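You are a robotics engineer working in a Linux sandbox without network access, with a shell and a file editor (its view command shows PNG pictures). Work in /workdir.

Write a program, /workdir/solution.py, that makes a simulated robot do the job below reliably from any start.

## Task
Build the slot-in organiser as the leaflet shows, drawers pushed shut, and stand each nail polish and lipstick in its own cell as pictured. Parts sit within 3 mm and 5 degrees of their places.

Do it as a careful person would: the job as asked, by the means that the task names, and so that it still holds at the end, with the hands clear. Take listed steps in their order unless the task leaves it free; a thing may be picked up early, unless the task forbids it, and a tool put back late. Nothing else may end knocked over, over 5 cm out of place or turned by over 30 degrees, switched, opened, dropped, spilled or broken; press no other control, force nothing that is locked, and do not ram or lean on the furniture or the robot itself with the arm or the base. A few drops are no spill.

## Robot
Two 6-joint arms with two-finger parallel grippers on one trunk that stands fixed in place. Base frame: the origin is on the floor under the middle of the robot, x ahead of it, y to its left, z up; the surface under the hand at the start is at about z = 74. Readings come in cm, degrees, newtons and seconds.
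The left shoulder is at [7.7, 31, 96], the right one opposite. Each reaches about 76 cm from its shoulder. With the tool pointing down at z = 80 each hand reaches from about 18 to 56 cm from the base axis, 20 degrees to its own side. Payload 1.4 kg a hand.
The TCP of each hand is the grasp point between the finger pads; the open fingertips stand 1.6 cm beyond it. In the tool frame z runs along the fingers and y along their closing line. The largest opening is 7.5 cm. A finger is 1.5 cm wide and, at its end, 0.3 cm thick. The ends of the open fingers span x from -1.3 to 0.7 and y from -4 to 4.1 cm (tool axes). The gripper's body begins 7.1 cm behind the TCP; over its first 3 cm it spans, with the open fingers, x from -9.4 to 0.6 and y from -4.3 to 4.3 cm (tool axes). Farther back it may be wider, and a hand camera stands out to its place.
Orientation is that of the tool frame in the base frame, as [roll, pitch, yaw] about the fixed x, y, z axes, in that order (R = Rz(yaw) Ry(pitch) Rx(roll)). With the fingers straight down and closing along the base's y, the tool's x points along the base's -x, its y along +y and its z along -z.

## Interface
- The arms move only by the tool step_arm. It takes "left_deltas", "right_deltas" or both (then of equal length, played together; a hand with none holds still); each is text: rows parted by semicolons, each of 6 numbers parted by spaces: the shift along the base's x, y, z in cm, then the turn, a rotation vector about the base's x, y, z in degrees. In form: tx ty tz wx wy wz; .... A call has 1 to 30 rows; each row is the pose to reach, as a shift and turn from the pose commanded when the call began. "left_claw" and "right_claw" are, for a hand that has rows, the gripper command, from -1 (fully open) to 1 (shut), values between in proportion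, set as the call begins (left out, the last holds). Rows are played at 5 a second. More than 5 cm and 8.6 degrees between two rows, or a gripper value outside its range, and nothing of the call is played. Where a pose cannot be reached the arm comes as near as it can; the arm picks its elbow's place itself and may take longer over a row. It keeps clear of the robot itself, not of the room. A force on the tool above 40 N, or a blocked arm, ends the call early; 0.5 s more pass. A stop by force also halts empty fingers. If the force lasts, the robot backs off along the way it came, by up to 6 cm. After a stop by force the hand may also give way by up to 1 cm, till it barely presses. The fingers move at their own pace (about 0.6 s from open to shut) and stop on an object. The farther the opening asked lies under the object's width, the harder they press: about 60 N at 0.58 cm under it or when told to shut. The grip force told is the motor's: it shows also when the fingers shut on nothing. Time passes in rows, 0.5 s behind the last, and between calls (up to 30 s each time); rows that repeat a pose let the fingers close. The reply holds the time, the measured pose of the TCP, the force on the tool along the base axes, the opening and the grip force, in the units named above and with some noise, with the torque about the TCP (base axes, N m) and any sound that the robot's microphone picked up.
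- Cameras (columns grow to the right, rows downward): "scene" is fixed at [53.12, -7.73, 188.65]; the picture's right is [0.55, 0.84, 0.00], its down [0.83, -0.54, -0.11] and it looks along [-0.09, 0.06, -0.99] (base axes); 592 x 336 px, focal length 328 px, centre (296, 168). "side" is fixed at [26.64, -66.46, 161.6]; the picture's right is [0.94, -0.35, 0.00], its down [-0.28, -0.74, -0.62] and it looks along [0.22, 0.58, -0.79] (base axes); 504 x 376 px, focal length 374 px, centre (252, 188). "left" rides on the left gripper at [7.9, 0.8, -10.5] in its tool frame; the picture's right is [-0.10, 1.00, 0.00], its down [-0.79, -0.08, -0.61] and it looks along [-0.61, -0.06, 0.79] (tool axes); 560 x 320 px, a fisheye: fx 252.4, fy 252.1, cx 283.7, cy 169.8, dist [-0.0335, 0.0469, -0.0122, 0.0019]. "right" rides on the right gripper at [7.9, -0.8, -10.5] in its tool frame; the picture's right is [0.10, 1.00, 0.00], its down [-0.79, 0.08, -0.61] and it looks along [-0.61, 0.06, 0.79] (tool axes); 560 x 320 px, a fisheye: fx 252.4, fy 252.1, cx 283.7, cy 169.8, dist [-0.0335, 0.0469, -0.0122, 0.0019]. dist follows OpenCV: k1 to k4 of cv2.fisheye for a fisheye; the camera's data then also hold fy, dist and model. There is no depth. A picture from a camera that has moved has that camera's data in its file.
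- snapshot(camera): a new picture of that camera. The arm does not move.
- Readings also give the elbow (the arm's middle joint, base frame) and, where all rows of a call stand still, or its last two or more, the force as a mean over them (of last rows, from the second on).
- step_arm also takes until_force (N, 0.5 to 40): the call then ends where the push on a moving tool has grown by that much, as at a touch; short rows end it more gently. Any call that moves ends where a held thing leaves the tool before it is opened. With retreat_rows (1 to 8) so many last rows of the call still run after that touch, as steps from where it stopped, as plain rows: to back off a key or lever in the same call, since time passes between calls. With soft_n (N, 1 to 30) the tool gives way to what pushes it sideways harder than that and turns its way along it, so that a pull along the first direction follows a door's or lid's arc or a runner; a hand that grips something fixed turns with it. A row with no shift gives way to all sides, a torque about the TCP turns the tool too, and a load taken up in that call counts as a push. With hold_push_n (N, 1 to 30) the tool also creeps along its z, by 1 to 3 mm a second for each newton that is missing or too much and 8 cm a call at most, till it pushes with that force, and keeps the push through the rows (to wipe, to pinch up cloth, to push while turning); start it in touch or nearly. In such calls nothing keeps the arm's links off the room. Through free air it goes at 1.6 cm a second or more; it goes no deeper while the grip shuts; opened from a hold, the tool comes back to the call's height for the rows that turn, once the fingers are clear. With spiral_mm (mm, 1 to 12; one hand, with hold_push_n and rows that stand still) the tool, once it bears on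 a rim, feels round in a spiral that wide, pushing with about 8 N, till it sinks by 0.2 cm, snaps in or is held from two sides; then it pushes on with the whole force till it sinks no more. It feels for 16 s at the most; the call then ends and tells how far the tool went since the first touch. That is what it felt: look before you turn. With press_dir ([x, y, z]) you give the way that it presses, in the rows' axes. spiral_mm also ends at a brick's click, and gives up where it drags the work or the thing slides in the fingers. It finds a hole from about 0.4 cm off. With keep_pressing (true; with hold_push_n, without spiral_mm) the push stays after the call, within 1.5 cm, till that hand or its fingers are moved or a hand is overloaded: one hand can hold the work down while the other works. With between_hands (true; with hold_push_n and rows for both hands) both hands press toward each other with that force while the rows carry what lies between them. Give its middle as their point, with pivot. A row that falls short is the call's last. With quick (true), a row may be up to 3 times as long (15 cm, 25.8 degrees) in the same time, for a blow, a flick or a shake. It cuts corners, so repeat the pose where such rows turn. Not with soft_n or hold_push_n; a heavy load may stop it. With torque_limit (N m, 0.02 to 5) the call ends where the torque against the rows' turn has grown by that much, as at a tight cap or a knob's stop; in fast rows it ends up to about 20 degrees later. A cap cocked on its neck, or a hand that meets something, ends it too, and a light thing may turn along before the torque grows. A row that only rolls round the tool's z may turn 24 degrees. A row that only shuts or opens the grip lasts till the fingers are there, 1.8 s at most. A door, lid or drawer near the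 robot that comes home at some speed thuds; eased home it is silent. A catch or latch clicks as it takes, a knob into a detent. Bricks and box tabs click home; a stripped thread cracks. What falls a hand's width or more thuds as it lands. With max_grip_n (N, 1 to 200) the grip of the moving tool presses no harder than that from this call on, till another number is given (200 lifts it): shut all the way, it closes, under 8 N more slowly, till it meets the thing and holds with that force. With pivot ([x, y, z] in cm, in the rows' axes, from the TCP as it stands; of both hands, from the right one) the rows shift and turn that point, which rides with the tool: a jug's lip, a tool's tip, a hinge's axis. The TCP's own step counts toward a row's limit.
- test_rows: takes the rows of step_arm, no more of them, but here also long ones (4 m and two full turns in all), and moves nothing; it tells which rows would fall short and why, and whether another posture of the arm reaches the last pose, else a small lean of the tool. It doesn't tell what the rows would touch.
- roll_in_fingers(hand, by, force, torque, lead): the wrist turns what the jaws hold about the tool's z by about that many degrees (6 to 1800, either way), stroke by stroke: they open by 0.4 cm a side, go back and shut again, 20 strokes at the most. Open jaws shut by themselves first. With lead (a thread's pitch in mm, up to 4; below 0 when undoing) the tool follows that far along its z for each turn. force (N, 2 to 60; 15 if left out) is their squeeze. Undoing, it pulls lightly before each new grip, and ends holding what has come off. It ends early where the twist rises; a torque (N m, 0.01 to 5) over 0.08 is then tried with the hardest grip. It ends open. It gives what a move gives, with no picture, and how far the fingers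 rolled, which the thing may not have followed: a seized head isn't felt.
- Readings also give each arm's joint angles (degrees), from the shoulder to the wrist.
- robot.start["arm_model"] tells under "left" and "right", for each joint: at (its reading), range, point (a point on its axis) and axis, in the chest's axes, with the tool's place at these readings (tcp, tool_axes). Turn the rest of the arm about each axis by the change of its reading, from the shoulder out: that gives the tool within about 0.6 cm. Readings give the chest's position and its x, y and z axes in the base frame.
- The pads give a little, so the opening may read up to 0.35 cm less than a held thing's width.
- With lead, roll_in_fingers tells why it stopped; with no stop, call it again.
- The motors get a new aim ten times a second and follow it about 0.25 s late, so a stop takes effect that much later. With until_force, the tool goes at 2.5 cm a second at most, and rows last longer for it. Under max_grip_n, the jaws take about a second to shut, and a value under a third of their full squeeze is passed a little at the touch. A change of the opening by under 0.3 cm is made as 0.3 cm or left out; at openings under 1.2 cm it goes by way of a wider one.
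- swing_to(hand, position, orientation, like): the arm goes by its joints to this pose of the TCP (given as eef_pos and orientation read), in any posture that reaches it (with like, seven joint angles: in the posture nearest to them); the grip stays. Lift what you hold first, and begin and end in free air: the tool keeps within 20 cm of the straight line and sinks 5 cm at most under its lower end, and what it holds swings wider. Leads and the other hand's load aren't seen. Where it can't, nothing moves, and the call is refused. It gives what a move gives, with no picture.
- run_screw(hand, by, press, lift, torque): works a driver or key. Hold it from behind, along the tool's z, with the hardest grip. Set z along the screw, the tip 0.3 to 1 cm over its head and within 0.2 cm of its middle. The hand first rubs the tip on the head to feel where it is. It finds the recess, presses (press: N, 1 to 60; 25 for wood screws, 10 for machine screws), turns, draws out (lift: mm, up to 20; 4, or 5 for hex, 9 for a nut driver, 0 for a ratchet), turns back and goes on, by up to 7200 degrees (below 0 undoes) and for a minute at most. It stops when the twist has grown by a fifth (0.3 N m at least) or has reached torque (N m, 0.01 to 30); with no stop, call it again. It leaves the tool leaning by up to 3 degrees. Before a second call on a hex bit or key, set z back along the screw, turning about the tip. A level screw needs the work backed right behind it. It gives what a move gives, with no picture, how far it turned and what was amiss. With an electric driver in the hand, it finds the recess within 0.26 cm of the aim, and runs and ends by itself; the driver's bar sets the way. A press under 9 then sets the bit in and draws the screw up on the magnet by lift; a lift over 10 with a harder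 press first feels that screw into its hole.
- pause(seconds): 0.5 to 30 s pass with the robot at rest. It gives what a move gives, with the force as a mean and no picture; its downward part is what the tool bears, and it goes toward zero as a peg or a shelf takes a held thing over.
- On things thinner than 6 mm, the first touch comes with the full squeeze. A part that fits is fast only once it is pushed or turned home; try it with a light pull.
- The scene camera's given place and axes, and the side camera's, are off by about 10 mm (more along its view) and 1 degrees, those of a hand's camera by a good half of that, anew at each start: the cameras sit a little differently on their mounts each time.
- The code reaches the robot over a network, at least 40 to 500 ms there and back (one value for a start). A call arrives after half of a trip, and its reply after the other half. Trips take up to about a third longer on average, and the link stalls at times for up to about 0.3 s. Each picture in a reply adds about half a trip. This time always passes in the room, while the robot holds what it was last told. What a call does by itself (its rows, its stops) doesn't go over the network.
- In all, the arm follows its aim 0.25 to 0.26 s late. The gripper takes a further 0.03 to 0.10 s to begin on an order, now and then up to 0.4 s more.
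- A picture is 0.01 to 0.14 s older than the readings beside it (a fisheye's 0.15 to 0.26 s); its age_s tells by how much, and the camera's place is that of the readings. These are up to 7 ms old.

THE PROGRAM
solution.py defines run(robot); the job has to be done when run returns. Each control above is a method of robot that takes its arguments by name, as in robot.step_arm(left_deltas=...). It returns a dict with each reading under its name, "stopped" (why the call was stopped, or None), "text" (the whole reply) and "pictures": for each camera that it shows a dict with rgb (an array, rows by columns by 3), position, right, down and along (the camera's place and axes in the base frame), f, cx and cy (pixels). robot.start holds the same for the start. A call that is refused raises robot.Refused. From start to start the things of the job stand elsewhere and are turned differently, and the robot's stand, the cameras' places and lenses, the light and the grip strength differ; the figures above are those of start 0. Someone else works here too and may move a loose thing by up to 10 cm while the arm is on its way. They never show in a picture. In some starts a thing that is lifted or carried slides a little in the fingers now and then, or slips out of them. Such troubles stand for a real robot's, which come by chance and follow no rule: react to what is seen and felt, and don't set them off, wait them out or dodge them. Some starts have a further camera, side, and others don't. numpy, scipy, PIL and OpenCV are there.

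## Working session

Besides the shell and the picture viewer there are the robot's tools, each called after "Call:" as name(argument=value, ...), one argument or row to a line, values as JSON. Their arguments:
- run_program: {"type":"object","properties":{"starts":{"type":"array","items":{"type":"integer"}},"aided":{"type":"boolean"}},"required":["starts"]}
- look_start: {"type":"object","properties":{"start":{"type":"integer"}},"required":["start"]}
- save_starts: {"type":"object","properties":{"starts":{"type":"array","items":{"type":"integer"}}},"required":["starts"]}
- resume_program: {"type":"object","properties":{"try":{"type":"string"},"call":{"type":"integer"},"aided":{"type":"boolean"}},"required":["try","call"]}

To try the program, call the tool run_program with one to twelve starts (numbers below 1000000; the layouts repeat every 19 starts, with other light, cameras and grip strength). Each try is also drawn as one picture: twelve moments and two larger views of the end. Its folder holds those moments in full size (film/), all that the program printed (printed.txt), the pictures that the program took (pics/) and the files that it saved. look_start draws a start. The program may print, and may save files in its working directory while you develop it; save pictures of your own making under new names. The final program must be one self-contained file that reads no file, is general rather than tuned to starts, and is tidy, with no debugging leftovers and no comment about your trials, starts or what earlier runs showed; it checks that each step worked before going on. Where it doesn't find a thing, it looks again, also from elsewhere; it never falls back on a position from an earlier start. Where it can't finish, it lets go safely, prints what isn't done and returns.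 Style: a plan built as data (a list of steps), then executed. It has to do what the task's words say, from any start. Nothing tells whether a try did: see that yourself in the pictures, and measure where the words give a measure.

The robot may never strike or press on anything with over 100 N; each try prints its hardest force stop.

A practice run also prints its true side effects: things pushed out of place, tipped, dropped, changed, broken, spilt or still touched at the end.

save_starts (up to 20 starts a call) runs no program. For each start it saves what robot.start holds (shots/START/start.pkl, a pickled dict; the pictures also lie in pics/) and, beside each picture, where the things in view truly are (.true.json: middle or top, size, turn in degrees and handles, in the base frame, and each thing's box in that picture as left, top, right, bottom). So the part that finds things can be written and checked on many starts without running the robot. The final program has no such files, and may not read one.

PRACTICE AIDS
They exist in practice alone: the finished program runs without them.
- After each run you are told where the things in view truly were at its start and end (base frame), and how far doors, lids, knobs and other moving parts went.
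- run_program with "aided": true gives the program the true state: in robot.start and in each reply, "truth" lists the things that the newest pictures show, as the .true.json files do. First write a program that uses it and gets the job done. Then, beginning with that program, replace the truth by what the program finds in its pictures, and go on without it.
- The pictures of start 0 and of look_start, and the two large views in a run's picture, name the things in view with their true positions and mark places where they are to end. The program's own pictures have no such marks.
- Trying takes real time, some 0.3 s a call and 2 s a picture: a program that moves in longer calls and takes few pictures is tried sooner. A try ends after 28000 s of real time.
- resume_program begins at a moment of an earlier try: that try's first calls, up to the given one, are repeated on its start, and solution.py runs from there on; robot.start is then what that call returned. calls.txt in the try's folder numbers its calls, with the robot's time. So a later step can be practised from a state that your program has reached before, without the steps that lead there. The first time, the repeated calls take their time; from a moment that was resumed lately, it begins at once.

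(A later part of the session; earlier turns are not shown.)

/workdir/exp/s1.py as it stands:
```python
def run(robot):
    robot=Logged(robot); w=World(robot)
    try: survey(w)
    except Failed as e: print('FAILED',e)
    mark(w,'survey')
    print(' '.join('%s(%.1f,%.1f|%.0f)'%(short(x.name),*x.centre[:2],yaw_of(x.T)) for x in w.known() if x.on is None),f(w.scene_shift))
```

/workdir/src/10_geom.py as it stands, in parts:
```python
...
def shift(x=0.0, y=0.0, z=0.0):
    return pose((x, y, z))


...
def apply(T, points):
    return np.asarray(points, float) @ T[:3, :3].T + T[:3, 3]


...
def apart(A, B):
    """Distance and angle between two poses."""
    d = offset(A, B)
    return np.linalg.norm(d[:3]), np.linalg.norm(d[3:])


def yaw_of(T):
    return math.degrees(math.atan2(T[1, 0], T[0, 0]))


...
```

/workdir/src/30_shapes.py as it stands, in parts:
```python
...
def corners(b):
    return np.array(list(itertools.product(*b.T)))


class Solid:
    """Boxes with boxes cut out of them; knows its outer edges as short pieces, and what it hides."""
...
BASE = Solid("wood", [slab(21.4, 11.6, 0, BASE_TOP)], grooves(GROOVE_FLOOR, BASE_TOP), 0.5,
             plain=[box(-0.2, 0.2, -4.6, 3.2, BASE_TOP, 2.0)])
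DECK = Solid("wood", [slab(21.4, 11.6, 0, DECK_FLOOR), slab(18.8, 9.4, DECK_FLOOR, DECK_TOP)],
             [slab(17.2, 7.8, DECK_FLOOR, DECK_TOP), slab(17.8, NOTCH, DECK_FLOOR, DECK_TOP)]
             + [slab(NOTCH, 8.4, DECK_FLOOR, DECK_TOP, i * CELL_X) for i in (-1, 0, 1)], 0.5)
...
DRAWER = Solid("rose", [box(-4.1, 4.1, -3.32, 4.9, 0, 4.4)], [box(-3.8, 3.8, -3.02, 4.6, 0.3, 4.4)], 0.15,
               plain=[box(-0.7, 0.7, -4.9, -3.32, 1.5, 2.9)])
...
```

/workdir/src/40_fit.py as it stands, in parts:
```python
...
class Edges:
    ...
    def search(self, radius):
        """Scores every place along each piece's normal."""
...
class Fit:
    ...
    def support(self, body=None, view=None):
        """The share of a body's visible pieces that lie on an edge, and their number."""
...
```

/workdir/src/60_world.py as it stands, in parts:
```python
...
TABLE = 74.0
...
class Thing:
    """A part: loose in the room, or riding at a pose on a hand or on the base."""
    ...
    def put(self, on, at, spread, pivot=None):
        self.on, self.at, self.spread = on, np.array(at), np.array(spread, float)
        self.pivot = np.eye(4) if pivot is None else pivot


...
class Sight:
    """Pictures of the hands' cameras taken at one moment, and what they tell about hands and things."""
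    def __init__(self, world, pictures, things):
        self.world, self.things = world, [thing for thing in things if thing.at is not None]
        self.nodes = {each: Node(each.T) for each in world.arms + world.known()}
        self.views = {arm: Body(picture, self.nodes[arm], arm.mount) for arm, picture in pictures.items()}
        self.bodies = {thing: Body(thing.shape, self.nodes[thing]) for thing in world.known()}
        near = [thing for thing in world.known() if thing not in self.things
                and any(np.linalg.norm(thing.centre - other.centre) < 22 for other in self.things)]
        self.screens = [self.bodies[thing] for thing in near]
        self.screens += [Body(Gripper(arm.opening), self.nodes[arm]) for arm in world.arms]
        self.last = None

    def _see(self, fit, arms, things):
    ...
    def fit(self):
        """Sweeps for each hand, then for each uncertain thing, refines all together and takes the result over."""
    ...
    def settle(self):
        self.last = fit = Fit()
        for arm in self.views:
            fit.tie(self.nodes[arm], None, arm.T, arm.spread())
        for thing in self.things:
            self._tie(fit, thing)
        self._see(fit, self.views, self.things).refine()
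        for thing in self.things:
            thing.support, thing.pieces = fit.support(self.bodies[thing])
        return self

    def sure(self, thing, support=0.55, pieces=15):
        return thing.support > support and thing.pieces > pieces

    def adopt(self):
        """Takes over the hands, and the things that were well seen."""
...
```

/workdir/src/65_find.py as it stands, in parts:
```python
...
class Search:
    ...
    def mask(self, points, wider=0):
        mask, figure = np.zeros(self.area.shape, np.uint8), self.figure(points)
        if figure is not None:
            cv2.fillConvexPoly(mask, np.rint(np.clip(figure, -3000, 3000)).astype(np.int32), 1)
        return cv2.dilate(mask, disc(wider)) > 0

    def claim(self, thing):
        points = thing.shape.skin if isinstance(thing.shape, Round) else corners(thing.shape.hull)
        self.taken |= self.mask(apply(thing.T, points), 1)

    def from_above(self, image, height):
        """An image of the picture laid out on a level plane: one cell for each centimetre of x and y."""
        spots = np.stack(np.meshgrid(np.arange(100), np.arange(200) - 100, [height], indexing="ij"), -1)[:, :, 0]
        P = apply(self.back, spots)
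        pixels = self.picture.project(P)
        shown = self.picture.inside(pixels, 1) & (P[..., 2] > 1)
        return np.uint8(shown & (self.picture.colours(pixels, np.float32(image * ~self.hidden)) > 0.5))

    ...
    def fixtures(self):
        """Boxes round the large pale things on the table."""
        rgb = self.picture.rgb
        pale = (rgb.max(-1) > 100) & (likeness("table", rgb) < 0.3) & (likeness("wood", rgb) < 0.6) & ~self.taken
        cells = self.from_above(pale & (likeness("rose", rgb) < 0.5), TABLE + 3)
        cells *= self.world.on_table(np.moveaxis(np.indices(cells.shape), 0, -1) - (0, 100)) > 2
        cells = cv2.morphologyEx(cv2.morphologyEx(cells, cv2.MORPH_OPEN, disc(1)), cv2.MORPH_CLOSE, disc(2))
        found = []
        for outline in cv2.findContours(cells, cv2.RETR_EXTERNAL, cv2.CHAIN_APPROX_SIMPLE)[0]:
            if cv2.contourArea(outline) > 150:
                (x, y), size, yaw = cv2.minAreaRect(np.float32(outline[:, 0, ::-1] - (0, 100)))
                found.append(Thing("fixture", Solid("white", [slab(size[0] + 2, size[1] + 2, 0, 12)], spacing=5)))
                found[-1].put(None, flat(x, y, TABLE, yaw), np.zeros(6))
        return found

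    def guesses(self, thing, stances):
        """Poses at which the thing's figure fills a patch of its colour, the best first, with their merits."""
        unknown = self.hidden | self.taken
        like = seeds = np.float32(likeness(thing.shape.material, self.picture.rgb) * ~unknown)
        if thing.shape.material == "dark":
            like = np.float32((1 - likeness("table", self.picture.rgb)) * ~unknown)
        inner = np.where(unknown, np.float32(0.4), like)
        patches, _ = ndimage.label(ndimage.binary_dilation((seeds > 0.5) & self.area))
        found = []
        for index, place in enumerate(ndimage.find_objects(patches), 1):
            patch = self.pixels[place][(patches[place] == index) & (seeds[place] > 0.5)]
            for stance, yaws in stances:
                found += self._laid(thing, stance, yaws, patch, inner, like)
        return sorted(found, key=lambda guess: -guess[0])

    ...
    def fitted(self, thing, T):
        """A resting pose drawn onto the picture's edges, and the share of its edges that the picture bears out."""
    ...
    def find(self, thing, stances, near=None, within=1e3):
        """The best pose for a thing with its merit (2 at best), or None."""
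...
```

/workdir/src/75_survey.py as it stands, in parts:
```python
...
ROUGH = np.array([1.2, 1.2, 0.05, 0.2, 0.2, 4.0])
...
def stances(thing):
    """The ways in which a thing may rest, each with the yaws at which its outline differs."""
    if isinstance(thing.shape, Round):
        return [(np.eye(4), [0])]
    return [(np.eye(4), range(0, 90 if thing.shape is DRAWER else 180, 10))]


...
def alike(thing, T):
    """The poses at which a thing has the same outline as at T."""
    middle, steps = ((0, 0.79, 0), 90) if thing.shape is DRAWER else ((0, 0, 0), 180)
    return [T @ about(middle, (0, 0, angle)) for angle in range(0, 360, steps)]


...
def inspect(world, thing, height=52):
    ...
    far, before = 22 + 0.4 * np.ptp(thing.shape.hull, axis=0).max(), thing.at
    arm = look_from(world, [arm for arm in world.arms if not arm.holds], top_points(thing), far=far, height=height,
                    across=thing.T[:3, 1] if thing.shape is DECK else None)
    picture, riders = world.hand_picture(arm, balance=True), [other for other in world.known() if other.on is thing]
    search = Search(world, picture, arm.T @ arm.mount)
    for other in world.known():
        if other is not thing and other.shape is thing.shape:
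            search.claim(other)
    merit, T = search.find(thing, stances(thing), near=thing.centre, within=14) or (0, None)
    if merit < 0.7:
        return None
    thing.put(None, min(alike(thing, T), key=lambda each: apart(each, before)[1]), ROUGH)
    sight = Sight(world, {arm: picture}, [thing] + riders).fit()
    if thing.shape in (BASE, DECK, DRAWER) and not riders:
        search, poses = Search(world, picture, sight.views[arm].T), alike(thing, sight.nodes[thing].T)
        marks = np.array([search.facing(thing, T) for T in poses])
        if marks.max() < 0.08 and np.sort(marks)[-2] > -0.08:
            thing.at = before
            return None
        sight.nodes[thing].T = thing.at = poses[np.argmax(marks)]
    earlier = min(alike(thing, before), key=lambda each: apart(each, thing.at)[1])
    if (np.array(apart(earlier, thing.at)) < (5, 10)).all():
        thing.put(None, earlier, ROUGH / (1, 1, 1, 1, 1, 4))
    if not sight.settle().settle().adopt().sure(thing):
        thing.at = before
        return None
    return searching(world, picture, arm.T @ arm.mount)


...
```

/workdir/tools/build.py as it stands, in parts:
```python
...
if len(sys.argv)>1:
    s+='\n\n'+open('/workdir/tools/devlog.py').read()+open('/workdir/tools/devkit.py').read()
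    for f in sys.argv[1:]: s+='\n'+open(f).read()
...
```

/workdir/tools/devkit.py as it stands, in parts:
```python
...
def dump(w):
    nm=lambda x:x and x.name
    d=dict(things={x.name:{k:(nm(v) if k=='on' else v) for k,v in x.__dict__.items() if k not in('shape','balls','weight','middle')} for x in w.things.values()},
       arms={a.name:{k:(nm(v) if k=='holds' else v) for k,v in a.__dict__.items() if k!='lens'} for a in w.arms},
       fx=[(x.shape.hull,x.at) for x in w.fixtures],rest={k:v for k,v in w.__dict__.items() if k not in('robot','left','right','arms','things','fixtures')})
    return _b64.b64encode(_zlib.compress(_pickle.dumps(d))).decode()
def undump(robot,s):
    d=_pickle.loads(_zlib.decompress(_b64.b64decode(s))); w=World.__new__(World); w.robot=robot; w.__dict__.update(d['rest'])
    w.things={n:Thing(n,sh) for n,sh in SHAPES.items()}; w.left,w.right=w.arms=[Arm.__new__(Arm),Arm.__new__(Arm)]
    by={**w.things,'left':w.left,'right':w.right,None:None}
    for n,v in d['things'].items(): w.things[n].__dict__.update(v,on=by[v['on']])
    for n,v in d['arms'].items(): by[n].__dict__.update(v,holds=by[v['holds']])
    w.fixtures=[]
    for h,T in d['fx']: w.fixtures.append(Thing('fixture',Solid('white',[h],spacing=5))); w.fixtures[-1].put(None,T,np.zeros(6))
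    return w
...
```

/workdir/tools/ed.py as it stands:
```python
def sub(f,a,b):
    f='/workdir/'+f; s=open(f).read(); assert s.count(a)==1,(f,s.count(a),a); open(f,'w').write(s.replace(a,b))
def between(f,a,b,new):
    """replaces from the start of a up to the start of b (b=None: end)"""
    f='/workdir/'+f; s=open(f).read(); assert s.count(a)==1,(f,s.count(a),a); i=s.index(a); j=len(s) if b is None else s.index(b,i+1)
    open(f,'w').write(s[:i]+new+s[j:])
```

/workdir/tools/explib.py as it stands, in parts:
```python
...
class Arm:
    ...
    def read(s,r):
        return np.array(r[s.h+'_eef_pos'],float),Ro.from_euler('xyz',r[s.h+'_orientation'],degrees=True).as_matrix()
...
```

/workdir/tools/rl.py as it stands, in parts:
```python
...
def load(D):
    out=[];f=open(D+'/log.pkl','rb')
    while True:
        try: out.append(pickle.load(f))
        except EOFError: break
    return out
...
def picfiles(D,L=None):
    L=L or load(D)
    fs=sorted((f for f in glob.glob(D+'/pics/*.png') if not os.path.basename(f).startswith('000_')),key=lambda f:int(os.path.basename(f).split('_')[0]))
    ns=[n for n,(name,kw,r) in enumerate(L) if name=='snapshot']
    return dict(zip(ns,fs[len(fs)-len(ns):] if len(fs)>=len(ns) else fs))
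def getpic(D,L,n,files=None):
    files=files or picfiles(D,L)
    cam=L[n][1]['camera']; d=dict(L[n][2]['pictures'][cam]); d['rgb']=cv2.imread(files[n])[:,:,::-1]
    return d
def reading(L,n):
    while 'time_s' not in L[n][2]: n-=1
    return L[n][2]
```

View /workdir/v/a.png

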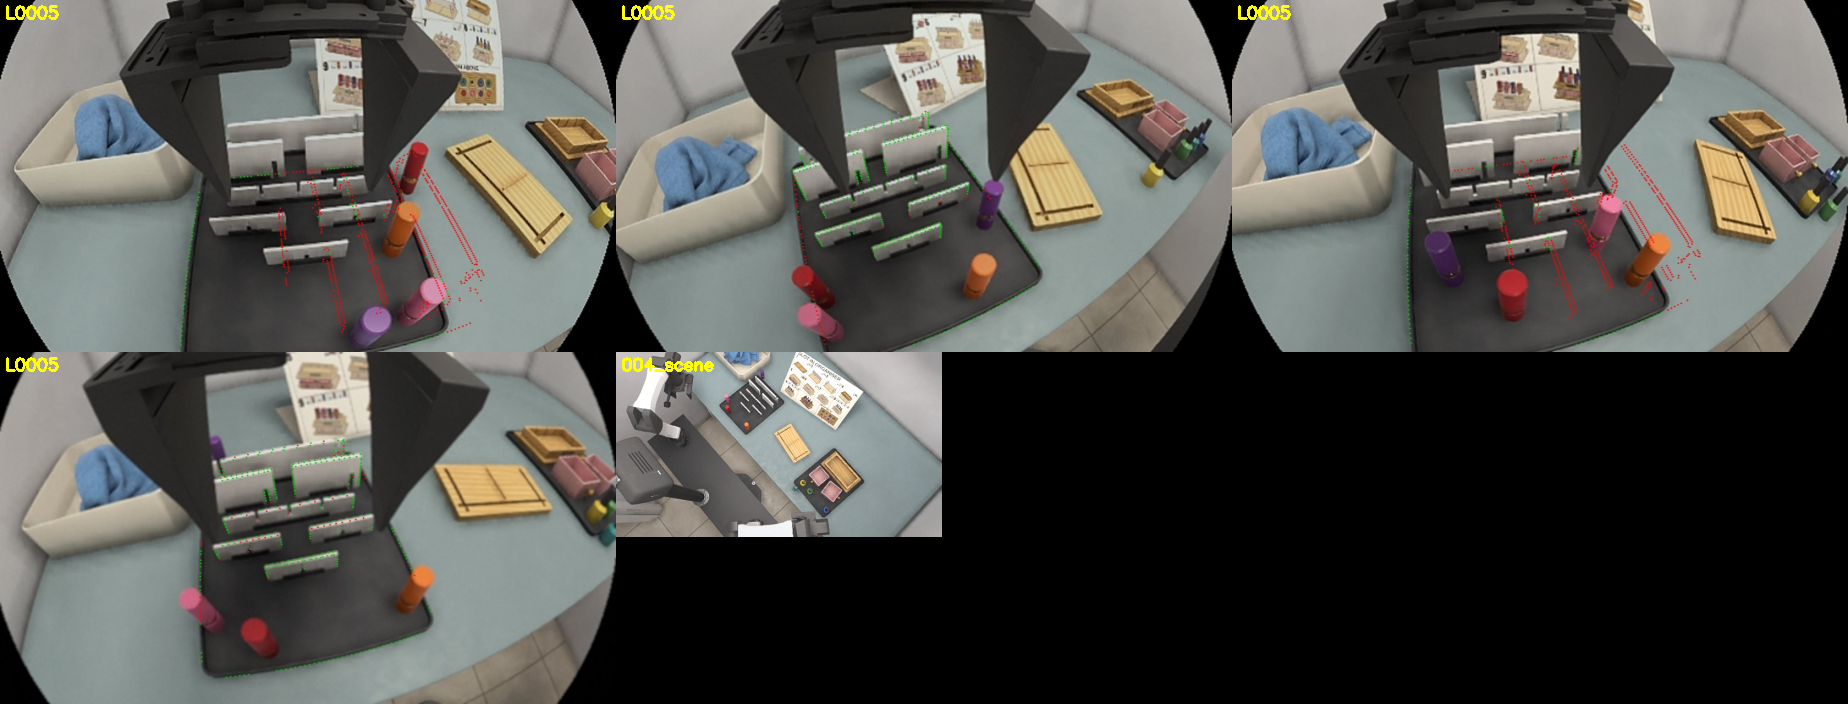

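```bash
cd /workdir && python3 - <<'EOF'
import sys; sys.path.insert(0,'/workdir/tools')
from ed import *
between('src/65_find.py','''        found = []
        for outline in cv2.findContours''','    def guesses','''        found = []
        for outline in cv2.findContours(cells, cv2.RETR_EXTERNAL, cv2.CHAIN_APPROX_SIMPLE)[0]:
            if cv2.contourArea(outline) > 150:
                filled = np.argwhere(cv2.fillConvexPoly(np.zeros_like(cells), cv2.convexHull(outline), 1)) - (0, 100)
                strips = [filled[filled[:, 0] // 3 == row] for row in np.unique(filled[:, 0] // 3)]
                boxes = [np.c_[[strip.min(0) - 0.5, strip.max(0) + 0.5], [0, 11]] for strip in strips]
                found.append(Thing("fixture", Solid("white", boxes, spacing=9)))
                found[-1].put(None, shift(z=TABLE), np.zeros(6))
        return found

''')
between('src/65_find.py','    def claim','    def from_above','''    def claim(self, thing):
        points = thing.shape.skin if isinstance(thing.shape, Round) else corners(thing.shape.hull)
        if thing in self.world.fixtures:
            points = (thing.shape.skin - thing.middle) * (0.8, 0.8, 0.6) + thing.middle
            points = points[ConvexHull(points).vertices]
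        self.taken |= self.mask(apply(thing.T, points), 1)

''')
between('src/75_survey.py','''    merit, T = search.find(thing, stances(thing), near=thing.centre, within=14)''','''    if thing.shape in (BASE, DECK, DRAWER) and not''','''    ways = [(np.eye(4), yaw_of(before) + np.arange(-20, 21, 5))] if riders else stances(thing)
    found, sights = search.find(thing, ways, near=thing.centre, within=14), []
    for T in [before] + [min(alike(thing, T), key=lambda each: apart(each, before)[1]) for T in (found or ())[1:]]:
        thing.put(None, T, ROUGH)
        sight = Sight(world, {arm: picture}, [thing] + riders).fit()
        sights.append((sight.last.support()[0], T, sight))
    _, thing.at, sight = max(sights, key=lambda each: each[0])
''')
sub('src/75_survey.py','''    if not sight.settle().settle().adopt().sure(thing):
        thing.at = before
        return None
''','''    if not sight.settle().settle().adopt().sure(thing):
        thing.put(None, before, ROUGH)
        return None
''')
sub('src/60_world.py','''            thing.support, thing.pieces = fit.support(self.bodies[thing])
''','''            thing.support, thing.pieces = fit.support(self.bodies[thing])
        for thing in reversed(self.things):
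            group = [each for each in self.things if each is thing or each.on is thing]
            pieces = sum(each.pieces for each in group)
            self.shown[thing] = (sum(each.support * each.pieces for each in group) / max(pieces, 1e-6), pieces)
''')
sub('src/60_world.py','''        self.last = None
''','''        self.last, self.shown = None, {}
''')
sub('src/60_world.py','''        return thing.support > support and thing.pieces > pieces
''','''        """Whether a thing, with what it carries, showed where it was fitted."""
        return self.shown[thing][0] > support and self.shown[thing][1] > pieces
''')
sub('tools/devkit.py',"fx=[(x.shape.hull,x.at)","fx=[(x.shape.boxes,x.at)")
sub('tools/devkit.py',"Solid('white',[h],spacing=5)","Solid('white',list(np.reshape(h,(-1,2,3))),spacing=9)")
EOF
cat > tools/replay.py <<'EOF'
"""replay.py run_dir script.py : runs current code against the logged pictures"""
import sys,os,pickle,glob
sys.path.insert(0,'/workdir/tools')
from rl import *
class Replay:
    class Refused(Exception): pass
    def __init__(s,D,at=0):
        s.D=D; s.L=load(D); s.files=picfiles(D,s.L); s.start=s.L[0][2]; s.i=at
    def step_arm(s,**k):
        if s.i+1<len(s.L) and s.L[s.i+1][0]=='step_arm': s.i+=1
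        return reading(s.L,s.i)
    def snapshot(s,camera):
        j=s.i+1
        while j<len(s.L) and not(s.L[j][0]=='snapshot' and s.L[j][1]['camera']==camera): j+=1
        if j>=len(s.L): raise SystemExit('out of pictures')
        s.i=j; return {'pictures':{camera:getpic(s.D,s.L,j,s.files)}}
def source(*scripts):
    return ''.join(open(f).read() for f in sorted(glob.glob('/workdir/src/*.py'))+['/workdir/tools/devlog.py','/workdir/tools/devkit.py']+list(scripts))
if __name__=='__main__':
    D=os.path.abspath(sys.argv[1]); src=source(*map(os.path.abspath,sys.argv[2:])); out='/workdir/v/re_'+D.split('start')[-1]; os.makedirs(out,exist_ok=True); os.chdir(out)
    open('all.py','w').write(src); g={}; exec(compile(src,out+'/all.py','exec'),g); g['run'](Replay(D))
EOF
for s in 0 1 3 5 8; do python3 tools/replay.py runs/012_start$s exp/s1.py; grep -E "L5" v/re_$s/dev.txt | cut -c1-170; done
```

```text
rac(51.4,26.4|-90) tra(50.7,-36.1|89) dec(60.3,-36.6|-91) bas(51.4,-5.0|14) firdra(47.3,-42.7|-91) secdra(47.3,-30.1|-90) teapol(32.7,-36.4|0) yelpol(40.6,-21.3|0) blupol(32.9,-42.3|0) grepol(38.7,-36.9|-0) redlip(54.2,12.3|-0) pinlip(38.8,17.6|0) purlip(36.8,22.5|-0) oralip(45.7,17.1|-0) [-1.06 -0.27 0.00]
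  L5 0.4s l[-0.29 0.07 0.31 -0.5 1.2 0.3] | rac 0.74/35 bacpan 0.89/24 lefsid 1.00/28 rigsid 1.00/20 londiv 0.92/21 lefdiv 0.97/26 rigdiv 0.99/24 middiv 1.00/38
  L5 0.4s l[-0.60 -0.08 0.63 -0.2 0.4 0.3] | rac 0.77/36 bacpan 0.89/22 lefsid 0.96/28 rigsid 1.00/20 londiv 0.92/21 lefdiv 0.98/26 rigdiv 0.96/24 middiv 0.97/39
  L5 0.5s l[-0.23 -0.63 0.19 -0.3 2.2 0.6] | rac 0.59/50 bacpan 0.92/19 lefsid 0.97/26 rigsid 0.97/24 londiv 0.96/19 lefdiv 0.93/18 rigdiv 0.88/14 middiv 1.00/24
  L5 0.5s l[-0.26 -0.18 0.16 -0.8 2.3 1.0] | rac 0.59/50 bacpan 0.95/19 lefsid 0.99/26 rigsid 1.00/27 londiv 0.97/19 lefdiv 0.96/18 rigdiv 0.89/14 middiv 1.00/24
rac(46.1,21.3|-90) tra(46.7,-43.4|87) dec(55.6,-43.7|-93) bas(50.1,-9.7|-173) firdra(42.2,-49.2|-91) secdra(43.1,-37.0|-91) teapol(29.6,-30.4|0) yelpol(35.9,-37.9|0) blupol(32.0,-46.9|0) grepol(35.6,-44.2|0) redlip(63.1,29.5|-0) pinlip(31.5,14.3|0) purlip(40.4,12.4|0) oralip(42.2,36.3|0) [0.92 0.13 0.00]
  L5 0.5s l[0.28 -0.01 -0.21 -0.0 -2.9 0.4] | rac 0.68/45 bacpan 0.49/14 lefsid 0.75/22 rigsid 0.67/21 londiv 0.90/15 lefdiv 0.95/15 rigdiv 0.66/10 middiv 0.82/20
  L5 0.5s l[0.24 -0.07 -0.20 -0.1 -2.9 0.3] | rac 0.68/45 bacpan 0.48/13 lefsid 0.73/22 rigsid 0.63/21 londiv 0.90/15 lefdiv 0.95/15 rigdiv 0.54/10 middiv 0.82/20
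rac(51.4,26.0|-91) tra(51.8,-39.7|86) dec(61.6,-39.9|-94) bas(52.3,-10.0|80) firdra(49.2,-44.9|8) secdra(49.2,-33.1|-92) teapol(35.2,-29.4|-0) yelpol(40.3,-30.1|-0) blupol(39.3,-49.2|-0) grepol(40.0,-35.9|-0) redlip(38.0,31.9|0) pinlip(42.0,37.5|-0) purlip(69.0,35.8|0) oralip(39.2,15.9|0) [0.92 -0.26 0.00]
  L5 0.5s l[0.50 0.12 0.65 0.8 4.1 -1.2] | rac 0.93/43 bacpan 0.83/21 lefsid 0.98/22 rigsid 0.99/28 londiv 0.84/17 lefdiv 0.81/15 rigdiv 0.75/12 middiv 0.98/25
  L5 0.5s l[-0.28 -0.13 0.77 1.0 3.9 0.4] | rac 0.87/41 bacpan 0.76/20 lefsid 0.98/22 rigsid 0.98/27 londiv 0.76/17 lefdiv 0.76/15 rigdiv 0.78/12 middiv 0.98/25
rac(47.0,20.4|-91) tra(46.1,-40.8|90) dec(55.4,-41.3|-90) bas(42.7,-14.9|148) firdra(42.6,-35.5|-90) secdra(42.6,-47.4|-90) teapol(33.2,-55.0|-0) yelpol(32.3,-30.2|-0) blupol(33.9,-48.9|-0) grepol(28.6,-36.1|0) redlip(36.3,23.5|0) pinlip(41.3,12.6|0) purlip(41.2,28.6|0) oralip(35.7,10.2|-0) [0.22 0.20 0.00]
  L5 0.5s l[0.10 -0.16 0.03 -0.5 -1.5 0.5] | rac 0.78/40 bacpan 0.91/19 lefsid 0.97/27 rigsid 0.96/17 londiv 0.96/23 lefdiv 0.98/24 rigdiv 0.94/18 middiv 1.00/33
  L5 0.5s l[0.11 -0.10 0.06 -0.6 -1.6 0.2] | rac 0.78/40 bacpan 0.89/19 lefsid 0.96/27 rigsid 0.94/17 londiv 0.95/23 lefdiv 0.96/24 rigdiv 0.92/18 middiv 1.00/33out of pictures
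```

```bash
cd /workdir && wc -l src/* tools/* exp/* && cat src/10_geom.py src/20_cam.py src/30_shapes.py
```

```text
   127 src/10_geom.py
    57 src/20_cam.py
   206 src/30_shapes.py
    57 src/35_gripper.py
   240 src/40_fit.py
   186 src/50_arm.py
   268 src/60_world.py
   202 src/65_find.py
    97 src/70_grasp.py
   118 src/72_motion.py
   126 src/75_survey.py
   107 src/80_strokes.py
   196 src/82_handling.py
   185 src/85_steps.py
    14 tools/an1.py
    17 tools/an2.py
     8 tools/build.py
    23 tools/core.py
    10 tools/crop.py
    61 tools/devkit.py
    21 tools/devlog.py
    22 tools/dims.py
     6 tools/ed.py
    54 tools/explib.py
    24 tools/f1.py
    55 tools/f2.py
     6 tools/fing.py
     9 tools/g.py
    22 tools/g2.py
    15 tools/g3.py
    26 tools/k0.py
    53 tools/lay.py
    15 tools/mont.py
    25 tools/pnp.py
    21 tools/replay.py
    36 tools/rl.py
    18 tools/site0.py
    28 tools/stiff.py
    22 tools/t1.py
    17 tools/t2.py
    21 tools/t3.py
    28 tools/t4.py
    12 tools/t5.py
    20 tools/t6.py
    23 tools/tab.py
    26 tools/tf.py
    47 exp/e1.py
    17 exp/e2.py
     6 exp/s1.py
  3000 total
import collections
import functools
import itertools
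import math

import cv2
import numpy as np
from scipy import ndimage
from scipy.spatial import ConvexHull, cKDTree
from scipy.spatial.distance import cdist
from scipy.spatial.transform import Rotation

# ----------------------------------------------------------------------------------------------
# Poses: 4 x 4 matrices, in centimetres and degrees
# ----------------------------------------------------------------------------------------------

RAD = math.pi / 180
UP = np.array([0.0, 0.0, 1.0])


def unit(v):
    v = np.asarray(v, float)
    return v / (np.linalg.norm(v, axis=-1, keepdims=True) + 1e-12)


def rot(vector):
    """The rotation matrix of a rotation vector in degrees."""
    v = np.asarray(vector, float) * RAD
    angle = math.sqrt(v @ v)
    if angle < 1e-12:
        return np.eye(3)
    x, y, z = v / angle
    k = np.array([[0, -z, y], [z, 0, -x], [-y, x, 0]])
    return np.eye(3) + math.sin(angle) * k + (1 - math.cos(angle)) * k @ k


def rotvec(R):
    return Rotation.from_matrix(R).as_rotvec(degrees=True)


def pose(p=(0, 0, 0), R=None):
    T = np.eye(4)
    T[:3, 3] = p
    if R is not None:
        T[:3, :3] = R
    return T


def shift(x=0.0, y=0.0, z=0.0):
    return pose((x, y, z))


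def turn(x=0.0, y=0.0, z=0.0):
    return pose(R=rot((x, y, z)))


def flat(x, y, z, yaw):
    return pose((x, y, z), rot((0, 0, yaw)))


def inv(T):
    return pose(-T[:3, :3].T @ T[:3, 3], T[:3, :3].T)


def apply(T, points):
    return np.asarray(points, float) @ T[:3, :3].T + T[:3, 3]


def moved(T, balls):
    return np.c_[apply(T, balls[:, :3]), balls[:, 3]]


def about(point, vector):
    """The turn by a rotation vector about a point."""
    return pose(point, rot(vector)) @ pose(-np.asarray(point, float))


def rotated(covariance, R):
    both = np.kron(np.eye(2), R)
    return both @ covariance @ both.T


def step(six):
    return pose(six[:3], rot(six[3:]))


def offset(A, B):
    """Shift and turn that lead from A to B, in the axes of A."""
    D = inv(A) @ B
    return np.r_[D[:3, 3], rotvec(D[:3, :3])]


def blend(A, B, share):
    R = rot(share * rotvec(B[:3, :3] @ A[:3, :3].T)) @ A[:3, :3]
    return pose(A[:3, 3] + share * (B[:3, 3] - A[:3, 3]), R)


def apart(A, B):
    """Distance and angle between two poses."""
    d = offset(A, B)
    return np.linalg.norm(d[:3]), np.linalg.norm(d[3:])


def yaw_of(T):
    return math.degrees(math.atan2(T[1, 0], T[0, 0]))


def tilt_of(T):
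    return math.degrees(math.acos(min(1.0, max(-1.0, T[2, 2]))))


def wrap(angle):
    return (angle + 180.0) % 360.0 - 180.0


def skew(v):
    return np.array([[0, -v[2], v[1]], [v[2], 0, -v[0]], [-v[1], v[0], 0]])


def adjoint(T):
    """Carries a small step (cm, degrees) in the axes of T over to the outer axes."""
    A = np.zeros((6, 6))
    A[:3, :3] = A[3:, 3:] = T[:3, :3]
    A[:3, 3:] = skew(T[:3, 3]) @ T[:3, :3] * RAD
    return A


# ----------------------------------------------------------------------------------------------
# Pictures
# ----------------------------------------------------------------------------------------------


class Picture:
    """One picture with its lens and the camera's place as the robot gives it."""

    def __init__(self, data):
        axes = np.column_stack([data["right"], data["down"], data["along"]])
        self.T = pose(data["position"], Rotation.from_matrix(axes).as_matrix())
        self.f = np.array([data["f"], data.get("fy", data["f"])], float)
        self.centre = np.array([data["cx"], data["cy"]], float) - 0.5
        self.fisheye = data.get("model") == "fisheye"
        self.dist = np.array(data["dist"], float) if data.get("dist") is not None else None
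        self.rgb = np.asarray(data["rgb"])[:, :, :3].astype(np.float32)
        self.size = np.array(self.rgb.shape[1::-1])

    def _bent(self, angle):
        a, k = angle * angle, self.dist
        return angle * (1 + a * (k[0] + a * (k[1] + a * (k[2] + a * k[3]))))

    def project(self, P):
        """Pixels of points given in the camera's axes."""
        if self.fisheye:
            r = np.hypot(P[..., 0], P[..., 1]) + 1e-9
            scale = self._bent(np.minimum(np.arctan2(r, P[..., 2]), 1.6)) / r
        else:
            scale = 1 / np.maximum(P[..., 2], 1e-3)
        return P[..., :2] * scale[..., None] * self.f + self.centre

    def rays(self, pixels):
        """Unit directions of pixels, in the camera's axes."""
        m = (np.asarray(pixels, float) - self.centre) / self.f
        if not self.fisheye:
            return unit(np.concatenate([m, np.ones(m.shape[:-1] + (1,))], -1))
        r = np.linalg.norm(m, axis=-1, keepdims=True) + 1e-9
        angles = np.linspace(0, 1.6, 400)
        angle = np.interp(r, self._bent(angles), angles)
        return np.concatenate([m / r * np.sin(angle), np.cos(angle)], -1)

    def inside(self, pixels, border=3):
        ok = ((pixels > border) & (pixels < self.size - 1 - border)).all(-1)
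        if self.fisheye:
            ok &= np.linalg.norm(pixels - self.centre, axis=-1) < 0.485 * self.size[0] - border
        return ok

    def colours(self, pixels, image=None):
        """The picture's values at pixels of any array shape."""
        image = self.rgb if image is None else image
        spots = np.asarray(pixels, np.float32).reshape(-1, 2)
        count = len(spots)
        spots = np.pad(spots, ((0, 1024 - count % 1024), (0, 0))).reshape(-1, 1024, 2)
        values = cv2.remap(image, spots, None, cv2.INTER_LINEAR, borderMode=cv2.BORDER_REPLICATE)
        return values.reshape((-1,) + image.shape[2:])[:count].reshape(np.shape(pixels)[:-1] + image.shape[2:])


# ----------------------------------------------------------------------------------------------
# Shapes of the parts. Each part's origin is the middle of its underside; x runs along it.
# ----------------------------------------------------------------------------------------------


# Kinds of edge: against whatever lies behind, between two faces of one part, and round a black cap.
OUTER, CREASE, CAP = range(3)


def box(x0, x1, y0, y1, z0, z1):
    return np.array([[min(x0, x1), min(y0, y1), min(z0, z1)], [max(x0, x1), max(y0, y1), max(z0, z1)]], float)


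def slab(length, width, z0, z1, x=0.0, y=0.0):
    return box(x - length / 2, x + length / 2, y - width / 2, y + width / 2, z0, z1)


def corners(b):
    return np.array(list(itertools.product(*b.T)))


class Solid:
    """Boxes with boxes cut out of them; knows its outer edges as short pieces, and what it hides."""

    def __init__(self, material, boxes, cuts=(), rounded=0.0, plain=(), spacing=0.25):
        self.material = material
        self.skin = np.vstack([corners(b) for b in boxes])
        every = np.array(list(boxes) + list(cuts))
        grid = [np.unique(every[:, :, a].round(4)) for a in range(3)]
        middles = np.stack(np.meshgrid(*[(g[1:] + g[:-1]) / 2 for g in grid], indexing="ij"), -1)
        full = np.zeros(middles.shape[:3], bool)
        for index, b in enumerate(every):
            full[((middles > b[0]) & (middles < b[1])).all(-1)] = index < len(boxes)
        self.boxes = np.array(list(self._merged(grid, full)) + list(plain))
        self.hull = np.array([self.boxes[:, 0].min(0), self.boxes[:, 1].max(0)])
        pieces = np.concatenate(list(self._edges(grid, np.pad(full, 1), spacing)))
        for b in boxes if rounded else ():
            off = np.abs(np.abs(pieces[:, :2] - b[:, :2].mean(0)) - (b[1, :2] - b[0, :2]) / 2)
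            level = (pieces[:, 2] > b[0, 2] - 1e-3) & (pieces[:, 2] < b[1, 2] + 1e-3)
            pieces = pieces[~((off < rounded).all(1) & level)]
        if material == "dark":
            pieces = pieces[(np.abs(pieces[:, :2]) > self.hull[1, :2] - 0.01).any(1)]
        self.pieces = pieces

    @staticmethod
    def _merged(grid, full):
        left = full.copy()
        while left.any():
            low = np.argwhere(left)[0]
            high = low + 1
            for a in range(3):
                while high[a] < full.shape[a]:
                    wider = high + (np.arange(3) == a)
                    if not full[tuple(map(slice, low, wider))].all():
                        break
                    high = wider
            left[tuple(map(slice, low, high))] = False
            yield [[grid[a][low[a]] for a in range(3)], [grid[a][high[a]] for a in range(3)]]

    @staticmethod
    def _edges(grid, full, spacing):
        axes = np.eye(3)
        for a, b, c in ((0, 1, 2), (1, 2, 0), (2, 0, 1)):
            cells = full.transpose(a, b, c)
            for j, k, db, dc in itertools.product(range(len(grid[b])), range(len(grid[c])), (0, 1), (0, 1)):
                round_line = cells[1:-1, j:j + 2, k:k + 2]
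                runs, _ = ndimage.label((round_line.sum((1, 2)) == 1) & round_line[:, db, dc])
                for (run,) in ndimage.find_objects(runs):
                    start, end = grid[a][run.start], grid[a][run.stop]
                    count = max(1, round((end - start - 0.2) / spacing))
                    along = start + 0.1 + (np.arange(count) + 0.5) / count * (end - start - 0.2)
                    points = along[:, None] * axes[a] + grid[b][j] * axes[b] + grid[c][k] * axes[c]
                    rest = np.r_[axes[a], (1 - 2 * db) * axes[b], (1 - 2 * dc) * axes[c]]
                    yield np.c_[points, np.tile(rest, (count, 1))]

    def outline(self, eye):
        """Edge pieces facing the eye: points, directions, outward directions, ways into the brighter face, kinds."""
        p, t, n1, n2 = np.split(self.pieces, 4, axis=1)
        sight = unit(eye - p)
        c1, c2 = (n1 * sight).sum(1), (n2 * sight).sum(1)
        first = np.where((c1 > 0) & (c2 > 0), n1[:, 2] + 0.1 * c1 > n2[:, 2] + 0.1 * c2, c1 > c2)
        inward = -np.where(first[:, None], n2, n1)
        crease = (c1 > 0) & (c2 > 0)
        keep = (np.maximum(c1, c2) > 0) & ~(crease & (np.abs(t[:, 2]) > 0.5) & (np.minimum(c1, c2) < 0.15))
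        keep &= ~crease | (self.material != "dark")
        return p[keep], t[keep], (n1 + n2)[keep], inward[keep], np.where(crease, CREASE, OUTER)[keep]

    def hides(self, eye, points):
        """Which points lie behind the part as seen from the eye (all in the part's axes)."""
        way = points - eye
        way = 1 / np.where(np.abs(way) < 1e-9, 1e-9, way)
        hidden = self._hit(self.hull[None], eye, way)
        if hidden.any():
            hidden[hidden] = self._hit(self.boxes, eye, way[hidden])
        return hidden

    @staticmethod
    def _hit(boxes, eye, reciprocal):
        a = (boxes[None, :, 0] - eye) * reciprocal[:, None]
        b = (boxes[None, :, 1] - eye) * reciprocal[:, None]
        enter, leave = np.minimum(a, b).max(-1), np.maximum(a, b).min(-1)
        return ((enter < leave) & (enter < 1) & (leave > 0)).any(1)


class Round:
    """A stack of upright cylinders, each given as (radius, z from, z to, whether it has the part's colour)."""

    def __init__(self, material, drums):
        self.material, self.drums = material, drums
        self.boxes = np.array([slab(2 * r, 2 * r, z0, z1) for r, z0, z1, _ in drums])
        self.hull = np.array([self.boxes[:, 0].min(0), self.boxes[:, 1].max(0)])
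        radius, z0, z1, _ = drums[0]
        self.skin = np.array([(radius * math.cos(a), radius * math.sin(a), z)
                              for a in np.arange(12) * math.pi / 6 for z in (z0, z1)])

    def outline(self, eye):
        """As for a solid: the two flanks of each cylinder, the rim of its top and the near rim of the foot."""
        pieces, bearing, far = [], math.atan2(eye[1], eye[0]), math.hypot(eye[0], eye[1])
        for radius, z0, z1, coloured in self.drums:
            seen = math.acos(min(1.0, radius / max(far, 1e-6)))
            for angle in (bearing - seen, bearing + seen) if seen else ():
                out = np.array([math.cos(angle), math.sin(angle), 0])
                pieces += [np.r_[radius * out + z * UP, UP, out, -out, not coloured]
                           for z in np.arange(z0 + 0.15, z1 - 0.1, 0.2)]
            for angle in np.arange(0, 2 * math.pi, 0.2 / radius):
                out = np.array([math.cos(angle), math.sin(angle), 0])
                near = abs(wrap((angle - bearing) / RAD)) * RAD < seen
                for z, way in [(z1, out + UP)] + [(z0, out - UP)] * bool(near and not z0):
                    pieces.append(np.r_[radius * out + z * UP, np.cross(UP, out), way, -out, not coloured])
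        pieces = np.array(pieces).reshape(-1, 13)
        return (*np.split(pieces[:, :12], 4, axis=1), np.where(pieces[:, 12], CAP, OUTER))

    def hides(self, eye, points):
        way, hidden = points - eye, np.zeros(len(points), bool)
        a, b = (way[:, :2] ** 2).sum(1) + 1e-12, way[:, :2] @ eye[:2]
        rise = np.where(np.abs(way[:, 2]) < 1e-9, 1e-9, way[:, 2])
        for radius, z0, z1, _ in self.drums:
            root = np.sqrt(np.maximum(b * b - a * (eye[:2] @ eye[:2] - radius**2), 0))
            low, high = (z0 - eye[2]) / rise, (z1 - eye[2]) / rise
            enter = np.maximum((-b - root) / a, np.minimum(low, high))
            leave = np.minimum((-b + root) / a, np.maximum(low, high))
            hidden |= (enter < leave) & (enter < 1) & (leave > 0)
        return hidden


BASE_TOP, GROOVE_FLOOR, GROOVE_X, GROOVE_Y, SIDE_Y, SLOT = 1.6, 0.8, 8.9, 3.7, 0.1, 0.65
DECK_FLOOR, DECK_TOP, CELL_X, NOTCH = 1.0, 3.4, 4.4, 0.46


def grooves(z0, z1):
    return [slab(20.26, SLOT, z0, z1, y=GROOVE_Y)] + [slab(SLOT, 9.86, z0, z1, s * GROOVE_X, SIDE_Y) for s in (-1, 1)]


BASE = Solid("wood", [slab(21.4, 11.6, 0, BASE_TOP)], grooves(GROOVE_FLOOR, BASE_TOP), 0.5,
             plain=[box(-0.2, 0.2, -4.6, 3.2, BASE_TOP, 2.0)])
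DECK = Solid("wood", [slab(21.4, 11.6, 0, DECK_FLOOR), slab(18.8, 9.4, DECK_FLOOR, DECK_TOP)],
             [slab(17.2, 7.8, DECK_FLOOR, DECK_TOP), slab(17.8, NOTCH, DECK_FLOOR, DECK_TOP)]
             + [slab(NOTCH, 8.4, DECK_FLOOR, DECK_TOP, i * CELL_X) for i in (-1, 0, 1)], 0.5)
BACK = Solid("white", [slab(20.2, 0.6, 0, 6)], [slab(SLOT, 0.6, 3, 6, s * GROOVE_X) for s in (-1, 1)])
SIDE = Solid("white", [slab(9.8, 0.6, 0, 6)], [slab(SLOT, 0.6, 0, 3, GROOVE_Y - SIDE_Y)])
LONG = Solid("white", [slab(17.7, 0.4, 0, 3)], [slab(NOTCH, 0.4, 1.5, 3, i * CELL_X) for i in (-1, 0, 1)])
SHORT = Solid("white", [slab(8.3, 0.4, 0, 3)], [slab(NOTCH, 0.4, 0, 1.5)])
DRAWER = Solid("rose", [box(-4.1, 4.1, -3.32, 4.9, 0, 4.4)], [box(-3.8, 3.8, -3.02, 4.6, 0.3, 4.4)], 0.15,
               plain=[box(-0.7, 0.7, -4.9, -3.32, 1.5, 2.9)])
POLISH, LIPSTICK = [(1.5, 0, 3.8, True), (0.74, 4.5, 8.0, False)], [(1.1, 0, 7.4, True)]

# The rack is a tray with a rail for each flat part: the part's shape and its place along and across the tray.
TRAY_FLOOR, RAIL = 0.5, 0.8
RAILS = {"back panel": (BACK, 0, 12.7), "left side": (SIDE, -6.3, 8.3), "right side": (SIDE, 6.3, 8.3),
         "long divider": (LONG, 0, 3.9), "left divider": (SHORT, -6, -0.3), "right divider": (SHORT, 6, -0.3),
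         "middle divider": (SHORT, 0, -4.5)}


def tray(rails=()):
    ribs = [slab(1.2 * shape.hull[1, 0], 0.3, TRAY_FLOOR, TRAY_FLOOR + RAIL, x, y + side * (shape.hull[1, 1] + 0.25))
            for shape, x, y in rails for side in (-1, 1)]
    return Solid("dark", [slab(25.6, 31.2, 0, 0.9)], [slab(24.8, 30.4, TRAY_FLOOR, 0.9)], 1.5, ribs, 0.5)


TRAY, RACK = tray(), tray(RAILS.values())

# The cells as the leaflet shows them from above, knobs at the bottom: the back row and the front row, from the left.
POLISHES = [colour + " polish" for colour in ("teal", "yellow", "blue", "green")]
LIPSTICKS = [colour + " lipstick" for colour in ("red", "pink", "purple", "orange")]
DRAWERS = ["first drawer", "second drawer"]
SHAPES = {"rack": RACK, "tray": TRAY, "deck": DECK, "base": BASE, **{name: DRAWER for name in DRAWERS},
          **{name: rail[0] for name, rail in RAILS.items()},
          **{name: Round(name.split()[0], POLISH) for name in POLISHES},
          **{name: Round(name.split()[0], LIPSTICK) for name in LIPSTICKS}}

# Where each part belongs: the part that carries it, and its pose on that part.
DECK_GROOVE, CELL_Y, CELLS = 0.5, 2.05, (-6.55, -2.2, 2.2, 6.55)
PLACES = {"back panel": ("base", flat(0, GROOVE_Y, GROOVE_FLOOR, 0)),
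          "left side": ("base", flat(-GROOVE_X, SIDE_Y, GROOVE_FLOOR, 90)),
          "right side": ("base", flat(GROOVE_X, SIDE_Y, GROOVE_FLOOR, 90)),
          "deck": ("base", shift(z=GROOVE_FLOOR + 6 - DECK_GROOVE)),
          "first drawer": ("base", shift(-4.39, -1.5, BASE_TOP)),
          "second drawer": ("base", shift(4.39, -1.5, BASE_TOP)),
          "long divider": ("deck", shift(z=DECK_FLOOR)),
          "left divider": ("deck", flat(-CELL_X, 0, DECK_FLOOR, 90)),
          "right divider": ("deck", flat(CELL_X, 0, DECK_FLOOR, 90)),
          "middle divider": ("deck", flat(0, 0, DECK_FLOOR, 90)),
          **{name: ("deck", shift(x, CELL_Y, DECK_FLOOR)) for name, x in zip(POLISHES, CELLS)},
          **{name: ("deck", shift(x, -CELL_Y, DECK_FLOOR)) for name, x in zip(LIPSTICKS, CELLS)}}
```

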